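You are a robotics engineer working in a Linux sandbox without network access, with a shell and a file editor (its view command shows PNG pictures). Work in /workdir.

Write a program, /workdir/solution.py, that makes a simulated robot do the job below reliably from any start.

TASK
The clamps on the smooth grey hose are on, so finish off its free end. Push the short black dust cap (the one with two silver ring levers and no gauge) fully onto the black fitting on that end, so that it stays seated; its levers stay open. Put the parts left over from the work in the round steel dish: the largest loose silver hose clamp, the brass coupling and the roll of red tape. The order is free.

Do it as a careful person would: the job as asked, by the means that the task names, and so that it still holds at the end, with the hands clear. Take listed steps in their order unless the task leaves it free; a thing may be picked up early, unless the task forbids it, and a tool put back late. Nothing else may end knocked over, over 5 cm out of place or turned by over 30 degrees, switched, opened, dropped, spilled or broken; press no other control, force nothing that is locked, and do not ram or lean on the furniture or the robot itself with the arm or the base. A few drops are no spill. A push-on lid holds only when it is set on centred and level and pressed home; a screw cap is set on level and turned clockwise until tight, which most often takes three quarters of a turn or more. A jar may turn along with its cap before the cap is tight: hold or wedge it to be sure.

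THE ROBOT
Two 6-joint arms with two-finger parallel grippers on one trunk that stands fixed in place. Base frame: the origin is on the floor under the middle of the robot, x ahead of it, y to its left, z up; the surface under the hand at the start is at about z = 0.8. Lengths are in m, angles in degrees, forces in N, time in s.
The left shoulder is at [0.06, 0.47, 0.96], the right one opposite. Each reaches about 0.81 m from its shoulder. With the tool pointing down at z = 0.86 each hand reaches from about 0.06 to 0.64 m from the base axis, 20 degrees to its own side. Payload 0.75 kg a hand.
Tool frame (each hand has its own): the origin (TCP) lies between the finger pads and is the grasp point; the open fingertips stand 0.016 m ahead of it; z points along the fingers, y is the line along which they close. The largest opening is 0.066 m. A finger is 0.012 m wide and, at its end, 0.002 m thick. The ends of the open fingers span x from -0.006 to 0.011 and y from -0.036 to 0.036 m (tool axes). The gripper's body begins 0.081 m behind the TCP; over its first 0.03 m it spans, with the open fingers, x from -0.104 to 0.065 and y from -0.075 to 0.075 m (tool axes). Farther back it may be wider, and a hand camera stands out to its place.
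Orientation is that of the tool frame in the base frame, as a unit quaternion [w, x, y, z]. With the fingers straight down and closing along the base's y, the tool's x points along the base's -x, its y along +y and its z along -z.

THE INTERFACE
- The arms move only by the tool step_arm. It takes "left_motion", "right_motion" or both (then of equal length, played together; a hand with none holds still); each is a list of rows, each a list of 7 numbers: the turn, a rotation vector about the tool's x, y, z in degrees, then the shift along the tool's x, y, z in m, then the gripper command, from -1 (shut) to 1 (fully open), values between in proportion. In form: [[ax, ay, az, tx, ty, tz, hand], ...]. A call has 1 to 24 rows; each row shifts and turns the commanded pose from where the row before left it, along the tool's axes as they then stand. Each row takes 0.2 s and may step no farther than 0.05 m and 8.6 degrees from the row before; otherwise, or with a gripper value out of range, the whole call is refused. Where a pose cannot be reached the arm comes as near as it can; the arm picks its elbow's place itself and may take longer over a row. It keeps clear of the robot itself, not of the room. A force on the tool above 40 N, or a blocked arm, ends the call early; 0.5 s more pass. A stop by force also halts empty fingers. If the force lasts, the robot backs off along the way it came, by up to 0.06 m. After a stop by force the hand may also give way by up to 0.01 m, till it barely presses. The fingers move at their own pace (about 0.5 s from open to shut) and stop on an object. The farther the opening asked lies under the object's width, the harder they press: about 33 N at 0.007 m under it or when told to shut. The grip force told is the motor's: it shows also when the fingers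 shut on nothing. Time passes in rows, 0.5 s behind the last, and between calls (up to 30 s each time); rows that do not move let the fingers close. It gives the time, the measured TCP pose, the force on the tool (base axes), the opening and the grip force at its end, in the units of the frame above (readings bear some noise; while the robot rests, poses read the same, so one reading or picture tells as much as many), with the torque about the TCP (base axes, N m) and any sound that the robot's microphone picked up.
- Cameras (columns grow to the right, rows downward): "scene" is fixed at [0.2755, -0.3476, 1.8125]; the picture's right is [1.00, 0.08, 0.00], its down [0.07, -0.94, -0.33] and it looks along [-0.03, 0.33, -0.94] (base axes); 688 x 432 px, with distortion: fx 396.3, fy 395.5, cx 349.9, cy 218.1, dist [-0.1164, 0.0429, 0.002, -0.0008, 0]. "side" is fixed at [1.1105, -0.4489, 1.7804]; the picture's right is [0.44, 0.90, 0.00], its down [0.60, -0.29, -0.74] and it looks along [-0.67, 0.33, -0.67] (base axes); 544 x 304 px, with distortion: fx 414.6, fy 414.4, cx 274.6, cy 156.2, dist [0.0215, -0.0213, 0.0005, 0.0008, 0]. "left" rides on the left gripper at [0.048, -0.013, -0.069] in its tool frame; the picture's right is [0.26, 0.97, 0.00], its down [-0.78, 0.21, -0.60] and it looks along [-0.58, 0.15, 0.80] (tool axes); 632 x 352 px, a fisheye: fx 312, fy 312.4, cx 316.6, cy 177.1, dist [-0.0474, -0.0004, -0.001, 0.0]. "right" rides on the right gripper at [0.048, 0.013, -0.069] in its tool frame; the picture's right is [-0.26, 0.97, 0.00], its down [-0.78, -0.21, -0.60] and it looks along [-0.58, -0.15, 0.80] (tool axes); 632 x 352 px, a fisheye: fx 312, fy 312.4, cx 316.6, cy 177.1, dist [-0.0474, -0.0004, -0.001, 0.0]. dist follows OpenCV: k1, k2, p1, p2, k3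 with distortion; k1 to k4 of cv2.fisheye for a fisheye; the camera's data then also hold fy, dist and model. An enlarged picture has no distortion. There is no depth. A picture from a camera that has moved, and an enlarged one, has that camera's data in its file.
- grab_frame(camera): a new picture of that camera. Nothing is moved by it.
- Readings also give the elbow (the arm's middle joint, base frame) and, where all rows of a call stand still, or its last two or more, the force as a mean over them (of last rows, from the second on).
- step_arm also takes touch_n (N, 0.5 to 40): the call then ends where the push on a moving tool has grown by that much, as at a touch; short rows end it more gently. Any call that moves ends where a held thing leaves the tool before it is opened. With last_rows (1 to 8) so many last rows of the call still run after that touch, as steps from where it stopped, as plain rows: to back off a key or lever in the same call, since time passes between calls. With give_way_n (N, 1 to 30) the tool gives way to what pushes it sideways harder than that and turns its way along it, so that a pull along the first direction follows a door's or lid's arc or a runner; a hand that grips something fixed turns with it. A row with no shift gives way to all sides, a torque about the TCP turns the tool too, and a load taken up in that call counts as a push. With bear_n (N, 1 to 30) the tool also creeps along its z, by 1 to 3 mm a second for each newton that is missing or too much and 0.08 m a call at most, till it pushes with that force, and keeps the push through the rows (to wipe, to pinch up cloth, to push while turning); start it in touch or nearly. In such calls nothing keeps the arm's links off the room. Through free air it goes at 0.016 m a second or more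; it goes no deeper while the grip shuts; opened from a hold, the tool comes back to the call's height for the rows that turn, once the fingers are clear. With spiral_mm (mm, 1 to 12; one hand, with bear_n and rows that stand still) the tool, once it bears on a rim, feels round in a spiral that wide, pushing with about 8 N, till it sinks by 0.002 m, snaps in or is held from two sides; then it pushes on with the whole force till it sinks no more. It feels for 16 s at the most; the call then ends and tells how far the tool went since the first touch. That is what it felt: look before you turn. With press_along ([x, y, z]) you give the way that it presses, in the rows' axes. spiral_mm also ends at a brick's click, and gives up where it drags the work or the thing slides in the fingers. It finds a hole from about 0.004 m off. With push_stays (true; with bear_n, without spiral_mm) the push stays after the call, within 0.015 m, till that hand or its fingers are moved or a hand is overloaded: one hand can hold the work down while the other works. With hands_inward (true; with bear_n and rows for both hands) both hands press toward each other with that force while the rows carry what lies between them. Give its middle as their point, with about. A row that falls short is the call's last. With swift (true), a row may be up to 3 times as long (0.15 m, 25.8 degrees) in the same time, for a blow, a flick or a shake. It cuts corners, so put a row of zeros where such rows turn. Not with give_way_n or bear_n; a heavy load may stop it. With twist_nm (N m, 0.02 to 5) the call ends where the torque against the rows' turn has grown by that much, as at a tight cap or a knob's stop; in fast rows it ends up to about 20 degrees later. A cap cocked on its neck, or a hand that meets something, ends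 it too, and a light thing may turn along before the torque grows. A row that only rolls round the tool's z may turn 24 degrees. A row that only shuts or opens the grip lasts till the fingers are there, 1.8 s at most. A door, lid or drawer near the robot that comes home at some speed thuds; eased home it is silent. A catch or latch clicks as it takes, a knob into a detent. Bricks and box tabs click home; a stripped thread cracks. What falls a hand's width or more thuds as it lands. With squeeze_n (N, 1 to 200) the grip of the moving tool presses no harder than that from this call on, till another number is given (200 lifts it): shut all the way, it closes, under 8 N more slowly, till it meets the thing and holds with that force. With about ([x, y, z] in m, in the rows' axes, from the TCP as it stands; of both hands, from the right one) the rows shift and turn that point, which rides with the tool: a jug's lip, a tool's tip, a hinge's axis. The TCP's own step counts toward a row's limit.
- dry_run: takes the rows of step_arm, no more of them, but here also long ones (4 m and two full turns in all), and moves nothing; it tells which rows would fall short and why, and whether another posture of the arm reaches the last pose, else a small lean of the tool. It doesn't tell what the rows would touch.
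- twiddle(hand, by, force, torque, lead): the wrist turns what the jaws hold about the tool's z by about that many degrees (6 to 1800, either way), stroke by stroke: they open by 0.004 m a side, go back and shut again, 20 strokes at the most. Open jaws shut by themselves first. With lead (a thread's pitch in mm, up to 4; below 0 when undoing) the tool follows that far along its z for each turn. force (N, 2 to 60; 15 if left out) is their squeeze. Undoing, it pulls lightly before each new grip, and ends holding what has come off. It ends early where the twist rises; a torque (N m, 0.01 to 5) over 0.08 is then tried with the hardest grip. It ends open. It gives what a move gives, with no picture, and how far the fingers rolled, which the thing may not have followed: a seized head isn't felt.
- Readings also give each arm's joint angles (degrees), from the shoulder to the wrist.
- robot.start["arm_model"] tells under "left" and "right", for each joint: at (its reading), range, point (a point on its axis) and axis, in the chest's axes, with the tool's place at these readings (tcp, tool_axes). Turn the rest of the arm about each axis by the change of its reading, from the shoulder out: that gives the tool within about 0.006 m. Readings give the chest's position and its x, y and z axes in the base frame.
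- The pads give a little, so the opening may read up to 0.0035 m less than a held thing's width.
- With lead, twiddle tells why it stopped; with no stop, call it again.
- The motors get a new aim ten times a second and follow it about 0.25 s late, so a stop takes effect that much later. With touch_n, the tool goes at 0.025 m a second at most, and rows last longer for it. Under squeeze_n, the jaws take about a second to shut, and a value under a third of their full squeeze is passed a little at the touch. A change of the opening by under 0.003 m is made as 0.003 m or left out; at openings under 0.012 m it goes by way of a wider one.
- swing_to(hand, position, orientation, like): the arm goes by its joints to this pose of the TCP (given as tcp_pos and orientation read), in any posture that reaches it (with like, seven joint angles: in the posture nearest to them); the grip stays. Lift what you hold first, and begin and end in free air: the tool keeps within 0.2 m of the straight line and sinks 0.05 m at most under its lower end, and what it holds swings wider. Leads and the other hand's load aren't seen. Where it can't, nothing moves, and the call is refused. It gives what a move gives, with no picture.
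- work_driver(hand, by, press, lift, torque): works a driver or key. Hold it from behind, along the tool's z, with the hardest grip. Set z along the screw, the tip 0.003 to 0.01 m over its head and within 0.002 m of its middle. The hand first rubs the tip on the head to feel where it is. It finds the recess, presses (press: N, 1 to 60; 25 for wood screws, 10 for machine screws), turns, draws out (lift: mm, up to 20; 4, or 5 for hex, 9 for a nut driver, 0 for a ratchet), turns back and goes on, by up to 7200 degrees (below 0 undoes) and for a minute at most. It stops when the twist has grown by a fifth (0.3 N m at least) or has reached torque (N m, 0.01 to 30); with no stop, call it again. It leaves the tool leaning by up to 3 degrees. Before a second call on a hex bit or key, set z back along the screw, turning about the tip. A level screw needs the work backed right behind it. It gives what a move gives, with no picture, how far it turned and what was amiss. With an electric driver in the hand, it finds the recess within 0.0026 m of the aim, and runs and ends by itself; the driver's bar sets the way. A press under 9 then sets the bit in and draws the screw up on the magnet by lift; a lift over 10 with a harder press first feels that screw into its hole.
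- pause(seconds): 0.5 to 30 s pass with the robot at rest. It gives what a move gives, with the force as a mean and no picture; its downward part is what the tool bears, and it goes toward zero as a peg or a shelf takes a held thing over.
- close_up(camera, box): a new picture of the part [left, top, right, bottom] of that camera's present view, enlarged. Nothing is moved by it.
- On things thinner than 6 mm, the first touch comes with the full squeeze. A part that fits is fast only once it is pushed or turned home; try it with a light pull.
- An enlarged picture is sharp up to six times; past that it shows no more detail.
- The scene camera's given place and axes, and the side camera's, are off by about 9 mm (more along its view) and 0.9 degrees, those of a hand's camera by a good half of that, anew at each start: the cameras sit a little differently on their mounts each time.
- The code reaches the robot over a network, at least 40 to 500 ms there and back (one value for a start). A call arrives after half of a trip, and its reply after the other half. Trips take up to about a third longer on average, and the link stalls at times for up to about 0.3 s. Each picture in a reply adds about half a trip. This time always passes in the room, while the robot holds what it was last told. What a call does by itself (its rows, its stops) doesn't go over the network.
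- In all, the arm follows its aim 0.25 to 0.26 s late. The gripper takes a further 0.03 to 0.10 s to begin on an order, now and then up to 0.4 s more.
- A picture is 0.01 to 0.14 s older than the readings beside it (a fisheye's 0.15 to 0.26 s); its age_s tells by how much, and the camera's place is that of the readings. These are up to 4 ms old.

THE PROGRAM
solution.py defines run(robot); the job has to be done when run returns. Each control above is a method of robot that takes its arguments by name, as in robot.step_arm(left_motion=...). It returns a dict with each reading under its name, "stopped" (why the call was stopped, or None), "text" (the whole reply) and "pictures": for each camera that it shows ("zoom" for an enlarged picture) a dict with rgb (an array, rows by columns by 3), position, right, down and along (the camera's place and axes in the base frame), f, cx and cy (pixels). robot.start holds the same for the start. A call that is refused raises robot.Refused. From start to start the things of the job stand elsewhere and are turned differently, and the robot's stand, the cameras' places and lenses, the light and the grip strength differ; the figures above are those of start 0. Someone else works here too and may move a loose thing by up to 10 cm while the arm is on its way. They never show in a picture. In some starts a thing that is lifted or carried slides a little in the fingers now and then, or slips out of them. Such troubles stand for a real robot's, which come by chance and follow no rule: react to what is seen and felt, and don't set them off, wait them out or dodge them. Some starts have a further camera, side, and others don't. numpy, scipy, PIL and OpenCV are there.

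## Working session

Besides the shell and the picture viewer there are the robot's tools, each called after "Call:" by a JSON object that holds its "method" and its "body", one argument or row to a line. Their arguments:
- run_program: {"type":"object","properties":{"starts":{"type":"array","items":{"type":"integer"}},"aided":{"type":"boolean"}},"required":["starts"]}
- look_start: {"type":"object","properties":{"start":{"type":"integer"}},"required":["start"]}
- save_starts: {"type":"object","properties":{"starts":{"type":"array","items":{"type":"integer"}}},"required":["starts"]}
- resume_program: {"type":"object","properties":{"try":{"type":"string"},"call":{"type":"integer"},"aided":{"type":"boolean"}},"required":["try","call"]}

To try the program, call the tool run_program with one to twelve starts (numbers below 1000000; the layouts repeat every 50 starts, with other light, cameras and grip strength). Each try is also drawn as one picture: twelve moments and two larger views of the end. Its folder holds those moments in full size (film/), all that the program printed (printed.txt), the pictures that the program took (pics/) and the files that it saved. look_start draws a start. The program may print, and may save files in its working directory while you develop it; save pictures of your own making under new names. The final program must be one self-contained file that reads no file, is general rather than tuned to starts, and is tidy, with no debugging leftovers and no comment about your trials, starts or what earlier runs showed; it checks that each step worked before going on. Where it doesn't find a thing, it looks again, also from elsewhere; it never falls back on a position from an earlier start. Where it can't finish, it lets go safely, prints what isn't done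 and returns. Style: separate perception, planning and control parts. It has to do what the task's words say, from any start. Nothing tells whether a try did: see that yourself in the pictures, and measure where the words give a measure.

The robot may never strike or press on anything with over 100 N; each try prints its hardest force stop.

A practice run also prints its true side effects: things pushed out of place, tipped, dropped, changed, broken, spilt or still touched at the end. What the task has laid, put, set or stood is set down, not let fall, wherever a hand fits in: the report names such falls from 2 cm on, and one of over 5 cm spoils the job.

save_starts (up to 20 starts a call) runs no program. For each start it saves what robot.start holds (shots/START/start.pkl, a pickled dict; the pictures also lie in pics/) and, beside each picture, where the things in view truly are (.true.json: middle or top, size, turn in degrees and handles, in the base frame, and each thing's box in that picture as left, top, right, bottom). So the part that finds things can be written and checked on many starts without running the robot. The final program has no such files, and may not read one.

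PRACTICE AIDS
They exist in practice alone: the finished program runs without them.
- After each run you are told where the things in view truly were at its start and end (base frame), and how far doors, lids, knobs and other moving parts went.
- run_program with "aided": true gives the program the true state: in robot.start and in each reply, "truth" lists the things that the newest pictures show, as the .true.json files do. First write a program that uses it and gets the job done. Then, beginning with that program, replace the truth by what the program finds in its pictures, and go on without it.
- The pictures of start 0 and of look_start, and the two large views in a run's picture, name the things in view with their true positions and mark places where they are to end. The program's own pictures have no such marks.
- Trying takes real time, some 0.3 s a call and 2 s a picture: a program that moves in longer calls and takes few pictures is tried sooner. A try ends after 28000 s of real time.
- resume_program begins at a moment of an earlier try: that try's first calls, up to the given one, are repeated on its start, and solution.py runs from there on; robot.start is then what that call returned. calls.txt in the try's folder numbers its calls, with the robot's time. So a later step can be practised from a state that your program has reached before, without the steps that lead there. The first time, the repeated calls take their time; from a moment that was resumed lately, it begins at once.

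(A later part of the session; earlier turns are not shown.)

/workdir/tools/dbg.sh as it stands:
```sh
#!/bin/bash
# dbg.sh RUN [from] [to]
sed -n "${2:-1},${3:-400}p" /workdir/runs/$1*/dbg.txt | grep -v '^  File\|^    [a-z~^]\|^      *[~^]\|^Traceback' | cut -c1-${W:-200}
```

```bash
cd /workdir; ls; wc -l src/*.py; W=170 tools/dbg.sh 035_start118 | grep -v '^  fit' | head -300
```

```text
__pycache__
exp
pics
runs
shots
solution.py
src
start0
tools
v
  186 src/10_geometry.py
  303 src/20_fit.py
   75 src/30_models.py
  161 src/35_survey.py
   36 src/38_kinds.py
   46 src/45_linkage.py
  278 src/46_plan.py
  215 src/50_control.py
  102 src/55_sight.py
  198 src/60_handling.py
  267 src/70_capping.py
   77 src/90_main.py
 1944 total
[2] look_round [coupling dish fitting] [coupling clamp tape cap]
     [6] search: {dish: 0.97, fitting: 0.9, cap: 0.94, coupling: 1.0, clamp: 0.86, tape: 1.0} dish(0.349 0.277 0.800 y0 p0) fitting(0.463 -0.251 0.821 y136 p5) cap(0.349 
[6] stow coupling
[6] inspect L coupling
     [8] spot: {coupling: 1.0, cap: 0.69, clamp: 0.29, tape: 0.18}(0.308 0.092 0.800 y150 p0)
     [19] close_on: L p[0.305 0.096 0.818] off[-1. -1. -4.] w27.9 q[56. 32. 92.  2. 59. 28.] s0.461 lean 3 twist 29 err [ 0.5  0.  -0. ] fz3
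     [27] lower: True(0.371 0.282 0.833 y-121 p-0)[-0.5  0.5  0.9]
     [28] let_go: L p[0.37  0.282 0.834] off[-1.  3. -7.] w39.9 q[ 31.  16. 116.   0.  49.  90.] s0.371
     [29] put_in_dish: coupling(0.031 0.000 0.813 y-120 p0)
     [33] look_in_dish: coupling(0.030 0.003 0.809 y-120 p-1)
[33] stow clamp
[33] inspect L clamp
     [35] spot: {clamp: 0.82, cap: 0.79}(0.444 0.101 0.800 y60 p0)
     [44] close_on: L p[0.454 0.093 0.82 ] off[ 1.  1. -3.] w43.3 q[ 43.  52.  52.   2.  81. -36.] s0.568 lean 6 twist -36 err [ 0.9  0.  -1.3] fz4
     [53] lower: True(0.328 0.263 0.830 y60 p-0)[ 0.7 -0.5  1.6]
     [54] let_go: L p[0.331 0.261 0.833] off[ -6.   5. -12.] w55.2 q[ 38.  12. 121.  -0.  45. -82.] s0.347
     [55] put_in_dish: coupling(0.030 0.003 0.809 y-120 p-1) clamp(-0.017 -0.033 0.815 y20 p0)
     [59] look_in_dish: coupling(0.030 0.003 0.809 y-120 p-1) clamp(-0.020 -0.032 0.815 y17 p-4)
[59] stow tape
[59] inspect L tape
     [61] spot: {tape: 1.0, cap: 0.88}(0.270 -0.030 0.800 y0 p0)
     [71] close_on: L p[ 0.258 -0.044  0.821] off[-3.  1. -4.] w13.2 q[ 69.  54.  49.   0.  82. -11.] s0.573 lean 5 twist -11 err [0.5 0.  0.4] fz8
     [78] lower: True(0.318 0.308 0.835 y130 p-0)[ 0.8 -0.3  0.1]
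     [79] let_go: L p[0.319 0.307 0.834] off[-3.  2. -7.] w25.1 q[ 32.   7. 129.  -0.  44. -17.] s0.314
     [80] put_in_dish: coupling(0.030 0.003 0.809 y-120 p-1) clamp(-0.020 -0.032 0.815 y17 p-4) tape(-0.015 0.024 0.814 y30 p-0)
     [84] look_in_dish: coupling(0.030 0.003 0.809 y-120 p-1) clamp(-0.020 -0.032 0.815 y17 p-4) tape(-0.014 0.026 0.812 y29 p-4)
[84] hand_over 
[85] inspect R cap
     [87] spot: {cap: 0.86}(0.347 -0.000 0.818 y-174 p0)
     [97] close_on: R p[ 0.377 -0.008  0.822] off[ 0. -2. -5.] w36.0 q[ 61.  43.  72. -21.  55.  64.] s0.521 lean 20 twist -54 err [ 0.6  0.  -1. ] fz3
     [118] let_go: R p[ 0.364 -0.07   0.939] off[ 0. -1. 11.] w58.0 q[ 43.  27.  79.  27.  70. -84.] s0.503
[120] inspect R fitting
     [123] spot: {fitting: 0.87}(0.475 -0.247 0.821 y136 p5)
     [139] close_on: R p[ 0.488 -0.282  0.83 ] off[ 1. -3. -4.] w24.6 q[  29.   35.   85.  -13.   66. -110.] s0.485 lean 13 twist 116 err [0.1 0.  0. ] fz1
[140] draw_hose 
     [151] draw_hose: R p[ 0.485 -0.197  0.885] off[ 4.  5. 25.] w22.1 q[ 26.  34.  75.  18.  71. -92.] s0.513(0.468 -0.155 0.887 y112 p15) held[-44.2   0.8  11.6]
[151] insert 
     [156] measure: mouth [43.2 23.1 -2.6] axis [-4.2  7.8] L p[ 0.461 -0.086  0.894] off[-1. -1. -3.] w36.5 q[ 50.  46.  80. -41. -24. -60.] s0.500
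     [159] measure: mouth [ 29.3  14.9 -17.8] axis [1.  1.4] L p[ 0.485 -0.097  0.893] off[ 2.  1. -2.] w36.5 q[ 47.  50.  66. -91. -22.  -6.] s0.539
     [161] measure: mouth [13.9  2.8 -7.7] axis [ 1.8 -2.2] L p[ 0.501 -0.106  0.904] off[ 2.  1. -1.] w36.5 q[  47.   53.   57. -110.  -22.   11.] s0.557
     [164] measure: mouth [13.7 -2.5 -1.8] axis [-2.3 -4.3] L p[ 0.506 -0.107  0.909] off[-1.  1.  1.] w36.5 q[  47.   52.   58. -102.  -19.    0.] s0.555
     [166] measure: mouth [13.   0.4 -3.2] axis [-2.1 -4.8] L p[ 0.503 -0.109  0.908] off[ 0. -2.  2.] w36.5 q[  48.   52.   58. -103.  -19.    1.] s0.555
     [168] measure: mouth [ 5.7 -0.3  2.3] axis [-2.  -7.7] L p[ 0.505 -0.116  0.912] off[ 0. -1. -1.] w36.5 q[  48.   54.   55. -108.  -19.    7.] s0.562
     [170] measure: mouth [ 2.8 -0.7  0.8] axis [-2.  -7.9] L p[ 0.507 -0.118  0.91 ] off[-0. -1. -2.] w36.5 q[  48.   55.   54. -109.  -19.    8.] s0.564
     [172] measure: mouth [ 1.2 -0.8 -1.2] axis [-1.8 -7.7] L p[ 0.508 -0.122  0.908] off[-1. -1. -2.] w36.5 q[  48.   56.   52. -111.  -19.   10.] s0.567
     [175] measure: mouth [ 1.3 -0.9 -2.2] axis [-2.4 -6.2] L p[ 0.51  -0.127  0.91 ] off[-2. -2. -4.] w36.5 q[  48.   57.   49. -115.  -19.   15.] s0.573
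     [177] measure: mouth [-18.3   0.7  -0.6] axis [-0.6 -6.8] L p[ 0.512 -0.142  0.908] off[-1.  0. -4.] w36.4 q[  49.   61.   42. -124.  -20.   25.] s0.585
     [180] measure: mouth [-16.8   0.7  -1.3] axis [ 1.4 -6.8] L p[ 0.512 -0.142  0.908] off[-1.  2. -3.] w36.4 q[  49.   61.   42. -123.  -20.   23.] s0.584
     [182] measure: mouth [-16.7  -0.1  -1.9] axis [ 1.6 -7.5] L p[ 0.513 -0.143  0.908] off[-1.  0. -5.] w36.4 q[  49.   62.   40. -125.  -20.   26.] s0.586
     [183] bear: g0 f=8/8 L[-15.  19.   6.] R[ -5. -16. -10.] R p[ 0.486 -0.199  0.886] off[-8. 22. 18.] w22.1 q[ 26.  34.  75.  17.  71. -91.] s0.514
     [184] bear: g[-1.2 -0.5  0. ] f=14/14 L[-19.  27.  10.] R[ 10. -15.  -8.] R p[ 0.485 -0.199  0.886] off[-15.  33.  19.] w22.3 q[ 26.  34.  75.  17.  72. -91.] s0.514
     [185] bear: g[-0.8 -0.3  0. ] f=14/19 L[-19.  28.  12.] R[ 22. -17.  -7.] R p[ 0.485 -0.199  0.887] off[-21.  42.  21.] w22.3 q[ 26.  34.  75.  17.  72. -91.] s0.515
[185] rock 
   [186] step_arm stopped in row 5 (left hand): the force on the tool passed its limit at 40 N (the readings []
     [187] bear: g[-0.7 -0.3  0. ] f=18/23 L[8. 6. 8.] R[  7. -26. -11.] R p[ 0.485 -0.2    0.886] off[-24.  48.  24.] w22.3 q[ 26.  34.  75.  16.  72. -90.] s0.515
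[187] rock 
   [188] step_arm stopped in row 4 (left hand): the force on the tool passed its limit at 40 N (the readings []
     [189] bear: g[-0.8 -0.3  0. ] f=21/26 L[13.  1.  9.] R[ 16. -24. -13.] R p[ 0.484 -0.201  0.885] off[-26.  53.  26.] w22.1 q[ 27.  34.  75.  15.  72. -91.] s0.514
[189] rock 
   [191] step_arm stopped in row 9 (left hand): the force on the tool passed its limit at 40 N (the readings []
     [192] bear: g[-0.5 -0.2  0. ] f=24/29 L[-15.  30.  11.] R[ 18. -26. -11.] R p[ 0.479 -0.199  0.883] off[-30.  57.  27.] w22.3 q[ 27.  34.  75.  15.  72. -91.] s0.513
[192] rock 
   [193] step_arm stopped in row 3 (left hand): the force on the tool passed its limit at 40 N (the readings []
   [194] step_arm stopped in row 8 (right hand): the force on the tool passed its limit at 40 N (the reading []
     [194] bear: g[-0.3 -0.1  0. ] f=27/32 L[ 9. -8.  0.] R[4. 0. 0.] R p[ 0.479 -0.202  0.882] off[0. 0. 0.] w22.3 q[ 27.  34.  76.  14.  72. -92.] s0.513
     [195] bear: g[0.2 0.1 0. ] f=30/31 L[ 6. 14. 13.] R[  3. -35. -16.] R p[ 0.477 -0.202  0.88 ] off[-32.  60.  26.] w22.3 q[ 28.  34.  76.  13.  73. -92.] s0.513
[195] rock 
   [200] step_arm stopped in row 3 (right hand): the force on the tool passed its limit at 40 N (the reading []
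     [200] bear: g[-0.6 -0.2  0. ] f=34/31 L[-12.  10.   1.] R[ 3.  1. -1.] R p[ 0.472 -0.198  0.88 ] off[0. 0. 0.] w22.3 q[ 28.  34.  76.  13.  73. -93.] s0.512
     [201] bear: g[-0.3 -0.1  0. ] f=39/32 L[-1. 26. 18.] R[  6. -35. -15.] R p[ 0.47  -0.198  0.879] off[-35.  61.  25.] w22.3 q[ 29.  34.  76.  12.  74. -94.] s0.512
[201] rock 
   [202] step_arm stopped in row 3 (right hand): the force on the tool passed its limit at 40 N (the reading []
   [203] step_arm stopped in row 8 (right hand): the force on the tool passed its limit at 40 N (the reading []
     [203] bear: g[-0.9 -0.3  0. ] f=44/37 L[ 11. -11.  -3.] R[ 2. -1. -1.] R p[ 0.466 -0.201  0.878] off[0. 0. 0.] w22.3 q[ 29.  34.  76.  11.  74. -95.] s0.511
     [204] bear: g0 f=0/0 L[ 14. -12.  -8.] R[ 6. -4. -6.] R p[ 0.466 -0.2    0.878] off[-2.  9. 13.] w22.3 q[ 29.  34.  76.  11.  74. -94.] s0.512
[204] part_hands 
[209] insert 
     [214] measure: mouth [52.3 -0.2 13.1] axis [-6.5  7.7] L p[ 0.495 -0.094  0.908] off[  1.  -3. -11.] w36.3 q[ 44.  52.  65. -73. -32. -24.] s0.540
     [216] measure: mouth [21.6  5.1 -5.2] axis [2.9 2.1] L p[ 0.5   -0.115  0.891] off[  2.  -0. -10.] w36.3 q[  44.   62.   45. -104.  -38.    7.] s0.580
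     [218] measure: mouth [ 15.1  -1.4 -11.8] axis [ 1.5 -1.5] L p[ 0.505 -0.113  0.885] off[ 0. -2.  1.] w36.3 q[  44.   62.   44. -110.  -36.   15.] s0.581
     [221] measure: mouth [ 9.5 -0.2 -9. ] axis [2.2 1.7] L p[ 0.506 -0.116  0.884] off[ 0. -2. 11.] w36.3 q[  44.   62.   45. -108.  -34.   15.] s0.580
     [223] measure: mouth [ 8.  -1.7 -7. ] axis [2.1 0. ] L p[ 0.508 -0.117  0.886] off[ 1. -3. 16.] w36.3 q[  44.   62.   43. -110.  -34.   18.] s0.582
     [225] measure: mouth [ 6.9 -1.8  6.9] axis [ 2.3 -0.3] L p[ 0.51  -0.121  0.902] off[-1. -3.  6.] w36.3 q[  45.   62.   41. -113.  -35.   21.] s0.586
     [227] measure: mouth [ 5.1  2.2 10.9] axis [2.  0.7] L p[ 0.508 -0.125  0.906] off[ 0. -2. -5.] w36.3 q[  45.   62.   40. -113.  -35.   21.] s0.586
     [229] measure: mouth [5.4 2.7 6.8] axis [2.1 1.4] L p[ 0.507 -0.124  0.901] off[ 1. -0. -9.] w36.3 q[  45.   62.   42. -110.  -34.   17.] s0.584
     [231] measure: mouth [4.8 3.7 4.5] axis [2.3 1.9] L p[ 0.505 -0.124  0.898] off[  2.   2. -12.] w36.3 q[  45.   62.   42. -108.  -34.   15.] s0.584
     [233] measure: mouth [ 6.3  0.3 -2. ] axis [2.2 1.7] L p[ 0.508 -0.122  0.891] off[  2.   1. -11.] w36.3 q[  45.   63.   42. -108.  -34.   15.] s0.583
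     [235] measure: mouth [ 0.5 -3.3 -1.6] axis [2.8 3.1] L p[ 0.514 -0.126  0.89 ] off[ -0.  -2. -10.] w36.3 q[  45.   65.   38. -111.  -34.   19.] s0.590
     [238] measure: mouth [-9.  -3.7 -1.8] axis [1.6 1.2] L p[ 0.515 -0.132  0.889] off[-2. -2. -9.] w36.3 q[  45.   67.   33. -114.  -35.   23.] s0.595
     [240] measure: mouth [-10.5  -3.5  -1. ] axis [1.7 1.9] L p[ 0.516 -0.133  0.889] off[ -3.  -2. -10.] w36.3 q[  45.   68.   31. -116.  -35.   24.] s0.597
     [243] measure: mouth [-9.9 -3.2 -0.7] axis [1.5 2.1] L p[ 0.518 -0.136  0.889] off[ -3.  -5. -12.] w36.3 q[  45.   70.   28. -118.  -36.   27.] s0.600
   [244] step_arm  ['left hand out of reach, approached as far as the arm can: row 1 (row 1: joint 2 at its end (1 is at the shoulder); short by 0.005 m and 0.0 degrees)'
     [245] measure: mouth [-9.9 -3.2 -0.7] axis [1.5 2.1] L p[ 0.519 -0.136  0.889] off[0. 0. 0.] w36.3 q[  45.   70.   28. -118.  -36.   27.] s0.600
[245] part_hands 
[250] insert 
     [255] measure: mouth [60.2 -2.  -3.8] axis [-11.3 -10.6] L p[ 0.497 -0.087  0.917] off[4. 1. 3.] w36.3 q[  45.   49.   61. -113.  -27.   18.] s0.550
     [257] measure: mouth [26.3  2.4  5.4] axis [-0.7  1.4] L p[ 0.505 -0.12   0.91 ] off[6. 3. 3.] w36.3 q[ 43.  62.  44. -94. -38.   1.] s0.580
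     [259] measure: mouth [19.6  0.6  1.1] axis [ 0.4 -0.1] L p[ 0.508 -0.124  0.905] off[5. 4. 2.] w36.3 q[ 43.  65.  39. -99. -39.   6.] s0.588
     [262] measure: mouth [15.7 -1.6 -1.1] axis [0.3 0.2] L p[ 0.511 -0.126  0.902] off[4. 2. 3.] w36.3 q[  43.   66.   37. -100.  -39.    8.] s0.591
     [264] measure: mouth [9.2 0.7 0.4] axis [ 0.4 -0.2] L p[ 0.51  -0.132  0.903] off[5. 1. 3.] w36.3 q[  44.   68.   33. -102.  -39.   12.] s0.595
     [266] measure: mouth [ 4.3 -1.5  0.4] axis [ 0.1 -0.7] L p[ 0.514 -0.135  0.902] off[3. 1. 3.] w36.3 q[  44.   70.   29. -104.  -39.   14.] s0.598
     [268] measure: mouth [3.2 0.1 0.9] axis [ 0.2 -1.1] L p[ 0.512 -0.137  0.902] off[3. 2. 2.] w36.3 q[  44.   70.   29. -105.  -39.   15.] s0.599
   [269] step_arm  ['left hand out of reach, approached as far as the arm can: row 3 (row 3: joint 2 at its end (1 is at the shoulder); short by 0.003 m and 0.0 degrees)'
     [270] measure: mouth [ 1.6  1.6 -0.9] axis [-0.6  0. ] L p[ 0.511 -0.138  0.901] off[0. 0. 0.] w36.3 q[  44.   71.   28. -105.  -39.   16.] s0.599
   [271] step_arm  ['left hand out of reach, approached as far as the arm can: row 2 (row 2: joint 2 at its end (1 is at the shoulder); short by 0.004 m and 0.0 degrees)'
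     [273] measure: mouth [ 0.3  2.2 -3.5] axis [-0.8  0.5] L p[ 0.51  -0.139  0.897] off[0. 0. 0.] w36.3 q[  44.   71.   29. -104.  -38.   14.] s0.598
   [274] step_arm  ['left hand out of reach, approached as far as the arm can: row 1 (row 1: joint 2 at its end (1 is at the shoulder); short by 0.004 m and 0.0 degrees)'
     [275] measure: mouth [ 0.6  2.2 -5.3] axis [ 0.3 -0.4] L p[ 0.51  -0.139  0.896] off[0. 0. 0.] w36.3 q[  44.   71.   29. -104.  -38.   15.] s0.599
[275] part_hands 
[280] insert 
     [285] measure: mouth [40.   5.5  4. ] axis [12.4  4.2] L p[ 0.5   -0.108  0.91 ] off[ 3. -0. -7.] w36.3 q[ 40.  70.  33. -91. -54.   2.] s0.594
     [287] measure: mouth [ 18.8  -3.4 -31.4] axis [-3.8  0. ] L p[ 0.505 -0.115  0.873] off[ 3.  0. 25.] w36.3 q[ 43.  65.  44. -93. -39.   3.] s0.581
     [289] measure: mouth [27.   1.1 23.7] axis [2.6 1.3] L p[ 0.509 -0.122  0.93 ] off[ 4.  3. -5.] w36.3 q[  42.   66.   33. -102.  -44.   14.] s0.595
     [292] measure: mouth [16.4 -2.8  2.2] axis [0.4 0.5] L p[ 0.511 -0.126  0.908] off[ 1.  1. -6.] w36.3 q[  43.   68.   33. -104.  -42.   14.] s0.595
     [294] measure: mouth [ 5.5 -1.6  0.4] axis [-1.6  2.9] L p[ 0.512 -0.133  0.904] off[ 0.  1. -5.] w36.3 q[  43.   71.   27. -107.  -42.   17.] s0.600
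     [296] measure: mouth [ 3.5 -0.2 -4.7] axis [-1.9  0.9] L p[ 0.51  -0.133  0.898] off[ 1.  1. -0.] w36.3 q[  44.   71.   28. -106.  -42.   16.] s0.599
     [298] measure: mouth [ 5.7 -0.1  2.7] axis [-0.8  0.9] L p[ 0.511 -0.134  0.906] off[ 1.  1. -4.] w36.3 q[  44.   71.   27. -108.  -42.   18.] s0.600
     [300] measure: mouth [5.2 0.7 2.8] axis [-1.   1.3] L p[ 0.51  -0.135  0.906] off[ 1.  2. -6.] w36.3 q[  44.   71.   27. -107.  -42.   18.] s0.600
     [302] measure: mouth [ 4.5  0.6 -0.3] axis [-1.   1.5] L p[ 0.51  -0.135  0.903] off[ 2.  2. -6.] w36.3 q[  44.   71.   27. -107.  -42.   18.] s0.600
   [303] step_arm  ['left hand out of reach, approached as far as the arm can: row 2 (row 2: joint 2 at its end (1 is at the shoulder); short by 0.004 m and 0.0 degrees)'
     [304] measure: mouth [ 4.5  0.6 -0.3] axis [-1.   1.4] L p[ 0.51  -0.135  0.903] off[0. 0. 0.] w36.3 q[  44.   71.   27. -107.  -42.   18.] s0.600
   [305] step_arm  ['left hand out of reach, approached as far as the arm can: row 2 (row 2: joint 2 at its end (1 is at the shoulder); short by 0.006 m and 0.0 degrees)'
     [307] measure: mouth [ 2.3  0.9 -6.6] axis [-1.8  3.6] L p[ 0.509 -0.135  0.896] off[0. 0. 0.] w36.3 q[  44.   71.   28. -106.  -41.   16.] s0.599
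   [308] step_arm  ['left hand out of reach, approached as far as the arm can: row 1 (row 1: joint 2 at its end (1 is at the shoulder); short by 0.005 m and 0.0 degrees)'
     [309] measure: mouth [ 1.9  1.7 -3.4] axis [-1.9  3.4] L p[ 0.509 -0.136  0.899] off[0. 0. 0.] w36.3 q[  44.   71.   27. -106.  -41.   17.] s0.600
[309] part_hands 
While dealing with the dust cap: the cap did not go home.
[314] lay_hose_back 
     [322] let_go: R p[ 0.49  -0.282  0.832] off[-0. -6. -7.] w40.3 q[  29.   34.   85.  -13.   65. -111.] s0.485
[326] look_round [cap fitting] [cap]
     [330] search: {fitting: 0.91} dish(0.337 0.298 0.797 y0 p-6) fitting(0.460 -0.264 0.821 y144 p5)
[330] inspect R fitting
     [333] spot: {fitting: 0.83}(0.468 -0.249 0.821 y152 p5)
     [348] close_on: R p[ 0.49  -0.286  0.83 ] off[ 1. -5. -5.] w22.1 q[  29.   35.   85.  -15.   66. -113.] s0.485 lean 15 twist 120 err [-0.2  0.  -0.7] fz6
[349] draw_hose 
     [360] draw_hose: R p[ 0.486 -0.202  0.881] off[ 5.  3. 22.] w22.1 q[ 26.  34.  76.  18.  71. -94.] s0.512(0.468 -0.161 0.883 y114 p16) held[-44.3   0.8  10.8]
[360] insert 
     [364] measure: mouth [47.   0.9 -2.5] axis [ 0.  -6.8] L p[ 0.498 -0.106  0.91 ] off[ 0. -2. -4.] w36.3 q[  44.   56.   50. -109.  -36.   18.] s0.572
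     [366] measure: mouth [27.  -1.   2.8] axis [-0.4 -0.1] L p[ 0.505 -0.123  0.905] off[ 1. -2. -4.] w36.3 q[  44.   62.   43. -100.  -36.    8.] s0.582
     [368] measure: mouth [19.9 -1.8  0.3] axis [0.7 1.4] L p[ 0.508 -0.129  0.901] off[-1. -1. -3.] w36.3 q[  44.   65.   39. -101.  -36.   10.] s0.588
     [371] measure: mouth [13.2 -0.3 -0.8] axis [-0.4 -1.7] L p[ 0.509 -0.134  0.899] off[-1. -1. -3.] w36.3 q[  45.   66.   36. -106.  -36.   16.] s0.592
     [373] measure: mouth [ 9.5 -1.2 -0.4] axis [-0.5 -1.9] L p[ 0.51  -0.137  0.899] off[-1. -1. -3.] w36.3 q[  45.   68.   33. -108.  -36.   19.] s0.595
     [375] measure: mouth [ 4.6 -0.7 -0.1] axis [-0.4 -2.1] L p[ 0.511 -0.141  0.898] off[-2. -1. -3.] w36.3 q[  45.   69.   29. -110.  -36.   22.] s0.598
     [377] measure: mouth [ 2.1 -0.1  0.3] axis [-0.3 -2.3] L p[ 0.511 -0.143  0.899] off[-2. -1. -4.] w36.3 q[  45.   70.   28. -111.  -36.   23.] s0.600
     [379] measure: mouth [ 0.4  0.  -0.5] axis [-0.1 -2.2] L p[ 0.511 -0.144  0.898] off[-1. -3. -4.] w36.3 q[  45.   71.   26. -112.  -37.   24.] s0.601
   [380] step_arm  ['left hand out of reach, approached as far as the arm can: row 1 (row 1: joint 2 at its end (1 is at the shoulder); short by 0.004 m and 0.0 degrees)'
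     [382] measure: mouth [ 0.1  0.3 -0.9] axis [-0.5 -1.6] L p[ 0.511 -0.144  0.898] off[0. 0. 0.] w36.3 q[  45.   71.   26. -112.  -37.   24.] s0.601
   [383] step_arm  ['left hand out of reach, approached as far as the arm can: row 1 (row 1: joint 2 at its end (1 is at the shoulder); short by 0.003 m and 0.0 degrees)'
     [384] measure: mouth [-1.   1.6 -0.5] axis [-0.5 -2. ] L p[ 0.51  -0.145  0.897] off[0. 0. 0.] w36.3 q[  46.   71.   26. -112.  -36.   24.] s0.600
[384] part_hands 
[389] insert 
     [393] measure: mouth [46.5  1.7  3.7] axis [-4.5  4. ] L p[ 0.5   -0.104  0.912] off[ 2. -1. -0.] w36.3 q[ 44.  55.  57. -88. -34.  -6.] s0.559
     [395] measure: mouth [21.8  2.7 -3.7] axis [2. 2.] L p[ 0.506 -0.122  0.903] off[3. 2. 0.] w36.3 q[  44.   64.   38. -108.  -40.   16.] s0.590
     [397] measure: mouth [ 20.5  -1.5 -15.6] axis [ 1.3 -2.4] L p[ 0.509 -0.12   0.895] off[ 2. -1. 12.] w36.3 q[  44.   64.   37. -115.  -38.   21.] s0.590
     [400] measure: mouth [18.7 -2.6  7.1] axis [-1.4 -1.7] L p[ 0.512 -0.13   0.917] off[ 0. -0.  1.] w36.3 q[  45.   64.   34. -114.  -37.   21.] s0.594
     [402] measure: mouth [ 7.6 -0.6  1.3] axis [-1.9 -2. ] L p[ 0.512 -0.138  0.908] off[ 0. -0.  1.] w36.3 q[  45.   68.   30. -116.  -37.   23.] s0.598
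     [404] measure: mouth [ 5.2 -1.   1.3] axis [-2.1 -2.1] L p[ 0.513 -0.14   0.908] off[-1.  0.  0.] w36.3 q[  45.   68.   28. -117.  -37.   24.] s0.599
     [406] measure: mouth [ 4.4 -0.3 -0.6] axis [-0.2 -2.8] L p[ 0.513 -0.141  0.906] off[-1. -0.  0.] w36.3 q[  45.   69.   27. -117.  -37.   25.] s0.600
   [407] step_arm  ['left hand out of reach, approached as far as the arm can: row 3 (row 3: joint 2 at its end (1 is at the shoulder); short by 0.003 m and 0.0 degrees)'
     [408] measure: mouth [ 2.4 -0.1 -0.6] axis [ 0.1 -2. ] L p[ 0.513 -0.144  0.906] off[0. 0. 0.] w36.3 q[  46.   71.   24. -119.  -37.   27.] s0.602
   [409] step_arm  ['left hand out of reach, approached as far as the arm can: row 2 (row 2: joint 2 at its end (1 is at the shoulder); short by 0.004 m and 0.0 degrees)'
     [411] measure: mouth [ 1.1 -0.2 -1. ] axis [-0.1 -1.7] L p[ 0.513 -0.144  0.906] off[0. 0. 0.] w36.3 q[  46.   71.   23. -120.  -38.   28.] s0.603
   [412] step_arm  ['left hand out of reach, approached as far as the arm can: row 1 (row 1: joint 2 at its end (1 is at the shoulder); short by 0.004 m and 0.0 degrees)'
     [413] measure: mouth [ 0.9  0.6 -1.3] axis [ 0.  -1.7] L p[ 0.513 -0.145  0.906] off[0. 0. 0.] w36.3 q[  46.   71.   23. -120.  -37.   28.] s0.603
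[413] part_hands 
[418] insert 
     [422] measure: mouth [46.2  4.4  6.1] axis [-1.3  5.4] L p[ 0.498 -0.11   0.918] off[ 4. -0.  0.] w36.3 q[ 44.  56.  53. -94. -35.   3.] s0.566
     [424] measure: mouth [23.2 -3.3 -4.4] axis [1.2 0.7] L p[ 0.51  -0.123  0.907] off[ 1. -1. -0.] w36.3 q[  44.   64.   36. -115.  -39.   26.] s0.592
     [426] measure: mouth [22.6  0.1 -9.9] axis [-0.1 -3.4] L p[ 0.506 -0.127  0.904] off[ 3. -1.  5.] w36.3 q[  45.   64.   35. -120.  -38.   28.] s0.593
     [429] measure: mouth [12.6 -2.2  5.3] axis [-1.3 -2.3] L p[ 0.511 -0.136  0.914] off[ 2. -1.  1.] w36.3 q[  45.   67.   30. -117.  -38.   27.] s0.598
     [431] measure: mouth [12.   0.9  0.5] axis [-0.  -2.1] L p[ 0.508 -0.139  0.909] off[3. 0. 0.] w36.3 q[  45.   68.   29. -116.  -38.   26.] s0.598
     [433] measure: mouth [ 5.4 -1.   0.7] axis [-0.3 -2.4] L p[ 0.511 -0.143  0.908] off[ 3. -1. -0.] w36.3 q[  46.   70.   24. -119.  -38.   30.] s0.602
     [435] measure: mouth [ 4. -1.  1.] axis [-0.3 -2.6] L p[ 0.511 -0.144  0.908] off[ 3. -3. -2.] w36.3 q[  46.   71.   23. -120.  -38.   31.] s0.602
     [437] measure: mouth [ 3.   2.3 -1.3] axis [ 0.2 -2.9] L p[ 0.508 -0.145  0.905] off[ 5. -2. -0.] w36.3 q[  46.   71.   23. -119.  -38.   30.] s0.603
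     [439] measure: mouth [ 3.3  2.2 -3.7] axis [-0.2 -3. ] L p[ 0.509 -0.146  0.902] off[ 6. -1.  4.] w36.3 q[  46.   71.   24. -119.  -38.   30.] s0.602
     [441] measure: mouth [ 3.4  2.2 -4. ] axis [-0.2 -2.8] L p[ 0.509 -0.146  0.902] off[ 9. -2.  7.] w36.3 q[  46.   71.   24. -119.  -38.   30.] s0.602
[441] part_hands 
[446] insert 
     [450] measure: mouth [42.8  4.2  5.7] axis [-4.2 -0.6] L p[ 0.498 -0.109  0.915] off[ 9. -4.  1.] w36.3 q[ 44.  56.  54. -93. -34.  -0.] s0.564
     [452] measure: mouth [26.1  2.8 -0.1] axis [1.3 1.2] L p[ 0.505 -0.124  0.906] off[ 9. -1.  1.] w36.3 q[  44.   64.   40. -100.  -39.    8.] s0.587
     [454] measure: mouth [22.  -3.1 -1.3] axis [1.1 0.7] L p[ 0.511 -0.126  0.906] off[ 6. -3.  0.] w36.3 q[  44.   66.   35. -106.  -39.   15.] s0.592
     [457] measure: mouth [13.6 -1.2 -1.6] axis [-0.1 -0.1] L p[ 0.511 -0.133  0.904] off[ 6. -3.  1.] w36.3 q[  44.   67.   32. -109.  -38.   19.] s0.596
     [459] measure: mouth [10.2 -1.1  0.8] axis [-0.2 -0.3] L p[ 0.512 -0.137  0.906] off[ 6. -4.  0.] w36.3 q[  45.   68.   30. -111.  -38.   21.] s0.598
     [461] measure: mouth [ 5.4 -0.8 -0. ] axis [-0.4 -0.6] L p[ 0.512 -0.14   0.904] off[ 5. -4.  0.] w36.3 q[  45.   70.   27. -112.  -38.   24.] s0.600
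     [463] measure: mouth [ 4.5  0.1 -0.3] axis [ 0.6 -0.9] L p[ 0.512 -0.141  0.904] off[ 6. -6.  0.] w36.3 q[  45.   70.   26. -113.  -38.   24.] s0.601
   [464] step_arm  ['left hand out of reach, approached as far as the arm can: row 1 (row 1: joint 2 at its end (1 is at the shoulder); short by 0.003 m and 0.0 degrees)'
     [465] measure: mouth [ 4.5  0.  -0.3] axis [ 0.5 -1.3] L p[ 0.512 -0.141  0.904] off[0. 0. 0.] w36.3 q[  45.   70.   26. -113.  -38.   24.] s0.601
   [466] step_arm  ['left hand out of reach, approached as far as the arm can: row 1 (row 1: joint 2 at its end (1 is at the shoulder); short by 0.003 m and 0.0 degrees)'
     [468] measure: mouth [ 4.4  0.  -0.6] axis [ 0.6 -1.1] L p[ 0.512 -0.142  0.903] off[0. 0. 0.] w36.3 q[  45.   71.   26. -113.  -38.   24.] s0.601
[468] part_hands 
While dealing with the dust cap: the cap did not go home.
[473] lay_hose_back 
     [479] let_go: R p[ 0.49  -0.284  0.837] off[ 3. -2. 10.] w38.1 q[  29.   34.   85.  -16.   65. -114.] s0.483
[483] look_round [cap fitting] [cap]
     [487] search: {fitting: 0.9} dish(0.337 0.298 0.797 y0 p-6) fitting(0.461 -0.268 0.821 y144 p5)
[487] inspect R fitting
     [490] spot: {fitting: 0.84}(0.475 -0.248 0.821 y144 p5)
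     [504] close_on: R p[ 0.491 -0.29   0.832] off[ 2. -5. -6.] w22.1 q[  29.   34.   85.  -16.   66. -115.] s0.483 lean 15 twist 122 err [0.2 0.  0.4] fz3
[505] draw_hose 
     [516] draw_hose: R p[ 0.487 -0.205  0.881] off[ 7.  2. 24.] w22.1 q[ 25.  34.  75.  18.  72. -96.] s0.514(0.468 -0.164 0.882 y115 p18) held[-43.7   0.1  12.4]
[516] insert 
     [520] measure: mouth [44.1 -0.2  4.4] axis [0.9 6.1] L p[ 0.498 -0.111  0.907] off[ 2. -1. -1.] w36.3 q[ 44.  57.  54. -89. -34.  -6.] s0.563
     [522] measure: mouth [29.  -0.  -9.4] axis [ 0.5 -3.2] L p[ 0.503 -0.125  0.899] off[ 2.  1. -1.] w36.3 q[  45.   61.   44. -108.  -33.   18.] s0.582
     [524] measure: mouth [20.  -1.2  1.3] axis [ 0.3 -0.5] L p[ 0.507 -0.134  0.903] off[ 2.  0. -0.] w36.3 q[  46.   63.   40. -105.  -32.   14.] s0.586
     [527] measure: mouth [12.7 -0.5 -0. ] axis [-0.6 -0.2] L p[ 0.508 -0.139  0.9  ] off[1. 0. 0.] w36.3 q[  46.   65.   38. -106.  -32.   16.] s0.589
     [529] measure: mouth [ 8.6 -1.2  0.2] axis [-1.8 -0.4] L p[ 0.509 -0.142  0.899] off[0. 1. 0.] w36.3 q[  46.   66.   36. -107.  -32.   18.] s0.592
     [531] measure: mouth [ 7.   0.5 -1. ] axis [-1.4 -0.5] L p[ 0.508 -0.144  0.898] off[1. 1. 0.] w36.3 q[  46.   67.   34. -108.  -32.   19.] s0.593
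     [533] measure: mouth [ 1.6 -1.3 -0.1] axis [-1.5 -0.6] L p[ 0.511 -0.147  0.897] off[0. 0. 1.] w36.3 q[  46.   69.   30. -111.  -32.   22.] s0.597
     [535] measure: mouth [ 1.4 -0.1 -0.7] axis [-1.5 -0.4] L p[ 0.51  -0.148  0.897] off[ 0. -0.  1.] w36.3 q[  46.   69.   30. -111.  -32.   22.] s0.597
     [537] measure: mouth [-2.7  0.2 -0. ] axis [-1.4  0.4] L p[ 0.511 -0.151  0.897] off[0. 0. 0.] w36.3 q[  47.   70.   28. -113.  -32.   25.] s0.600
```

```bash
cd /workdir; cat src/70_capping.py
```

```text
# ---------------------------------------------------------------------------
# Control: pushing the cap onto the hose's fitting
# ---------------------------------------------------------------------------

class Capper:
    """The right hand lifts the hose's end and watches; the left pushes the cap onto it."""

    APPROACH_GAPS = mm(28, 21, 15, 10, 6, 3)
    ENTRY_GAPS = mm(-1, -5, -11, -16, -21)
    FORCE_STEPS = (6, 5, 4, 3, 3, 3, 3, 4, 5, 5)
    FORCE_LIMIT = 34
    HOSE_SLIP = (2.5, 2, 2.5, 8, 10, 6)

    def __init__(self, rig, sight, handler):
        self.rig, self.sight, self.handler = rig, sight, handler
        self.left, self.right = rig.left, rig.right
        self.link = Pose()  # from where the left arm's readings put a thing to where the right arm's do
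        self.slack = {}
        self.seen_on = False

    def snapped(self):
        """Whether the cap was heard to snap home, and not to pop off since."""
        return [sound for sound in self.rig.sounds if sound in ("snap", "pop")][-1:] == ["snap"]

    def lies_apart(self):
        """Whether the cap was last seen on the bench away from the fitting."""
        places = self.sight.places
        return CAP in places and FITTING in places and apart(places[CAP].p, places[FITTING].p) > 0.06

    def done(self):
        return self.seen_on and self.snapped()

    def hand_over(self):
        """Takes the cap up with the right hand and passes it, closed end first, to the left."""
        rig, sight, left, right = self.rig, self.sight, self.left, self.right
        self.handler.fetch(right, CAP, HANDOVER_HOLDS)
        goal = MEETING @ right.load.held.inv()
        rig.travel({right: goal.turned(turn(MEETING.R[:, 0], np.degrees(np.arcsin(goal.R[2, 1]))), MEETING.p)})
        sight.refit_load(right, (3, 2, 3, 4, 8, 4))
        cap = right.carried()
        upright, flat = laying_flat(left, end_on(cap))
        rig.set_opening(left, FULL_OPENING)
        rig.travel({left: upright})
        rig.move(left, flat, backed(end_on(cap), 0.09))
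        for back, spread, tilt in ((0.045, 10, 5), (0.015, 4, 3), (0.0, 3, 2)):
            cap = sight.fit_held(left, right, cap, (spread,) * 3 + (tilt,) * 3)
            rig.lead(left, backed(end_on(cap), back))
        if not rig.shut(left, CAP_WIDTHS):
            raise Mishap("the left hand missed the cap")
        left.load = Load(CAP, left.pose.inv() @ cap, left.width, right.load.trail)
        self.link = Pose(0.75 * (right.carried().p - cap.p))
        self.handler.let_go(right, 0.022)
        rig.move(right, backed(right.pose, 0.10), pace=0.015)
        rig.move(left, backed(left.aim, 0.12))

    def take_hose(self):
        self.handler.inspect(self.right, FITTING)
        hand = self.sight.places[FITTING] @ HOSE_HOLD.hand
        self.rig.set_opening(self.right, HOSE_HOLD.opening)
        self.rig.travel({self.right: within_reach(self.right, hand.shifted(mm(-60, 40, 110)))})
        self.rig.move(self.right, within_reach(self.right, hand.shifted(mm(-10, 15, 60))))
        self.handler.close_on(self.right, FITTING, HOSE_HOLD)
        self.sight.refit_load(self.right, self.HOSE_SLIP)

    def haul(self, goal, within, tries):
        """Leads the hose's end to a goal; the hose's pull and the arm's own friction may stop it on the way."""
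        for _ in range(5):
            with suppress(Stopped):
                return self.rig.lead(self.right, goal, within, tries)

    def carry_hose(self, goal):
        self.right.load.trail.append(goal)
        self.haul(goal, 0.005, 5)
        self.sight.refit_load(self.right, self.HOSE_SLIP)

    def draw_hose(self):
        right = self.right
        for goal in plan_draw(self.left, right, right.pose, right.carried()):
            self.carry_hose(goal)
        lift = plan_lift(right.carried())
        if lift > 0.005:
            self.carry_hose(right.load.trail[-1].shifted(lift * UP))

    def measure(self, spread=3, refit=False):
        """The plug's and the cap's poses as the right hand's camera has them, and the cap's mouth from the tip."""
        left, right = self.left, self.right
        cap = self.sight.fit_held(right, left, self.link @ left.carried(), (spread,) * 3 + (1 + spread / 2.5,) * 3,
                                  [(FITTING, right.carried())], least=0.17 + 0.007 * spread)
        self.link = cap @ left.carried().inv()
        if refit:
            self.sight.refit_load(right, (1, 1, 1, 2, 2, 2), [(CAP, cap)])
        return right.carried(), cap, right.carried().inv()(cap.p)

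    def station(self, gap):
        """Where the cap should be at this gap, its levers to either side of the right fingers."""
        return facing(self.right.carried(), gap, -self.right.pose.R[:, 2])

    def advance(self, gap, plug, cap, mouth):
        """Moves the cap on to this gap, steering it onto the plug's axis while it is still off the plug."""
        steering = 0.9 * (mouth[0] > -0.003)
        shift = plug.R @ ((gap, 0, 0) - mouth * (1, steering, steering))
        goal, back = self.left.aim, self.link.R.T
        if gap >= 0.015:
            goal = goal.turned(back @ self.station(gap).R @ cap.R.T @ back.T, self.left.carried().p)
        self.rig.follow({self.left: eased(self.left.aim, goal.shifted(back @ shift))})

    def present(self):
        """Holds the cap before the plug, and to either side of that until it shows between the right fingers."""
        left = self.left
        self.sight.refit_load(left, (2, 2, 2, 3, 5, 3))
        self.rig.move(left, self.link.inv() @ self.station(0.075) @ left.load.held.inv())
        for aside in mm(0, 22, -22):
            cap = self.station(0.042) @ Pose((0, aside, 0))
            self.rig.lead(left, self.link.inv() @ cap @ left.load.held.inv(), 0.004, 2)
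            with suppress(Mishap):
                return self.measure(10)
        raise Mishap("the right hand does not see the cap")

    def insert(self):
        """Brings the cap over the plug in one run forward, as the joints stick where they turn back."""
        plug, cap, mouth = self.present()
        for step, gap in enumerate(self.APPROACH_GAPS):
            self.advance(gap, plug, cap, mouth)
            plug, cap, mouth = self.measure(refit=step == 2)
        for _ in range(3):
            if np.hypot(*mouth[1:]) > 0.0012 and mouth[0] > 0.001:
                self.advance(mouth[0] - 0.0007, plug, cap, mouth)
                plug, cap, mouth = self.measure()
        if np.hypot(*mouth[1:]) > 0.004:
            return False
        for gap in self.ENTRY_GAPS:
            if mouth[0] > -0.014:
                self.slack = {arm: arm.strain() for arm in (self.left, self.right)}
            self.advance(gap, plug, cap, mouth)
            plug, cap, mouth = self.measure(refit=gap in self.ENTRY_GAPS[1::2])
            if mouth[0] > gap + 0.008:
                break
        return mouth[0] < -0.014

    def bear(self, forces, giving=0.0):
        """Strains both arms so that cap and plug bear on each other along their axis; tells of a stop."""
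        paths = {}
        for arm, middle, share, aside in ((self.left, (-0.85, 0.1), (1, 1, 1, 0.5, 0.5, 0.5), 0.0),
                                          (self.right, (-1.4, -0.3), (1, 0.4, 0.7, 1, 1, 1), giving)):
            part, strain = arm.carried(), self.slack[arm] * (1, 0, 0, 1, 0.3, 1)
            strain[1:3] = middle
            force = forces[arm] * part.R[:, 0] + aside
            strain += arm.linkage.strain_for(arm.joints, force, part.p - arm.pose.p) * share
            paths[arm] = eased(arm.aim, arm.linkage.strained(arm.joints, arm.pose, strain))
        return self.rig.play(paths)

    def rock(self):
        """Rocks the cap a little each way, which frees it where it binds on the plug."""
        aim = self.left.aim
        cap = aim @ self.left.load.held
        axis = cap.R[:, 0]
        for way in (0, 180, 90, 270):
            goal = aim.turned(turn(turn(axis, way) @ np.cross(UP, axis), 4), cap(mm(-9, 0, 0)))
            if self.rig.play({self.left: eased(aim, goal) + eased(goal, aim)[:-1]}) or self.snapped():
                return

    def press_home(self):
        """Bears harder until the cap snaps home; the right arm gives way to what pushes it sideways."""
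        left, right = self.left, self.right
        forces, giving, plug = {left: 8.0, right: 8.0}, np.zeros(3), right.carried()
        sideways = unit(np.cross(UP, plug.R[:, 0]))
        self.bear(forces)
        for step in self.FORCE_STEPS:
            if self.snapped() or plug.gap_to(right.carried())[0] > 0.04:
                break
            giving += 0.12 * (right.force @ sideways) * sideways
            for arm in forces:
                forces[arm] += np.clip(self.FORCE_LIMIT - np.linalg.norm(arm.force), 0, step)
            forces[left] = min(forces[left], forces[right] + 10)
            if self.bear(forces, giving):
                forces[right] -= 4
            elif max(forces.values()) > 16 and not self.snapped():
                self.rock()
        self.bear(dict.fromkeys(forces, 0.0))
        return self.snapped()

    def part_hands(self):
        """Takes the plug straight back from the left hand, which would sag if it moved first, and then that hand."""
        left, right = self.left, self.right
        if right.has(FITTING):
            with suppress(Stopped):
                self.rig.move(right, right.aim.shifted(-0.04 * right.carried().R[:, 0] + 0.012 * UP), pace=0.008)
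        self.rig.move(left, backed(left.aim, 0.02).shifted(0.02 * UP), backed(left.aim, 0.12), pace=0.02)

    def release_cap(self):
        """Lets the cap go, and looks whether it stays seated by itself."""
        seat = self.right.carried().inv() @ self.link @ self.left.carried()
        self.handler.let_go(self.left, FULL_OPENING)
        self.part_hands()
        plug = self.right.carried()
        cap = self.sight.fit(self.right, CAP, plug @ seat, (3, 3, 3, 3, 3, 3), others=[(FITTING, plug)])
        if plug.inv()(cap.p)[0] > 0.005 - SEAT_DEPTH or not self.snapped():
            raise Mishap("the cap did not stay on")
        self.seen_on = True

    def lay_hose_back(self):
        right = self.right
        rest, *trail = right.load.trail
        for goal in reversed(trail[:2]):
            self.haul(goal, 0.005, 2)
        self.haul(rest.shifted(0.001 * UP), 0.003, 4)
        self.handler.let_go(right, 0.016)
        self.leave_hose()

    def leave_hose(self):
        clear = backed(self.right.aim, 0.065)
        self.rig.move(self.right, within_reach(self.right, clear), pace=0.015)
        self.rig.move(self.right, within_reach(self.right, clear.shifted(mm(-80, 30, 50))))

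    def draw_left_in(self, stand_up):
        """Brings the left hand back into its arm's plane, and if asked to, on to pointing down."""
        if lean(self.left.pose) > 45:
            upright, flat = laying_flat(self.left, self.left.pose)
            self.rig.move(self.left, flat)
            self.rig.unwind(self.left)
            self.rig.move(self.left, upright if stand_up else flat)

    def put_cap_down(self):
        """Lays the cap from the left hand on the bench, mouth first and as flat as the hand can go."""
        left = self.left
        self.draw_left_in(stand_up=True)
        spot = (left.load.trail[0].p + mm(0, 40, 0)) * (1, 1, 0) + (BENCH + 0.062) * UP
        self.handler.lower(left, hand_pose(spot, homeward(left, spot) - 90, 0, -45))
        self.handler.leave(left, FULL_OPENING)

    def withdraw(self):
        """Gets the hands away from each other and from the hose, which is laid back; the left may keep the cap."""
        left, right = self.left, self.right
        if left.has(CAP) and self.snapped():
            self.handler.let_go(left, FULL_OPENING)
        if not left.load and lean(left.pose) > 45:
            self.rig.set_opening(left, FULL_OPENING)
        if lean(left.pose) > 45 and apart(left.pose.p, right.pose.p) < 0.16:
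            self.part_hands()
        if right.has(FITTING):
            self.lay_hose_back()
        elif FITTING in self.sight.places and apart(right.pose.p, self.sight.places[FITTING].p) < 0.09:
            self.leave_hose()
        self.draw_left_in(stand_up=not left.load)

    def fit_cap(self):
        """Pushes the cap home on the hose's fitting."""
        left, right = self.left, self.right
        if self.snapped() and not self.lies_apart():
            self.seen_on = True
            return
        self.rig.sounds.clear()
        if not left.has(CAP):
            self.hand_over()
        self.take_hose()
        self.draw_hose()
        for _ in range(4):
            if self.insert() and self.press_home():
                break
            self.part_hands()
            self.carry_hose(right.load.trail[-1])
        else:
            raise Mishap("the cap did not go home")
        self.release_cap()
        self.withdraw()
```

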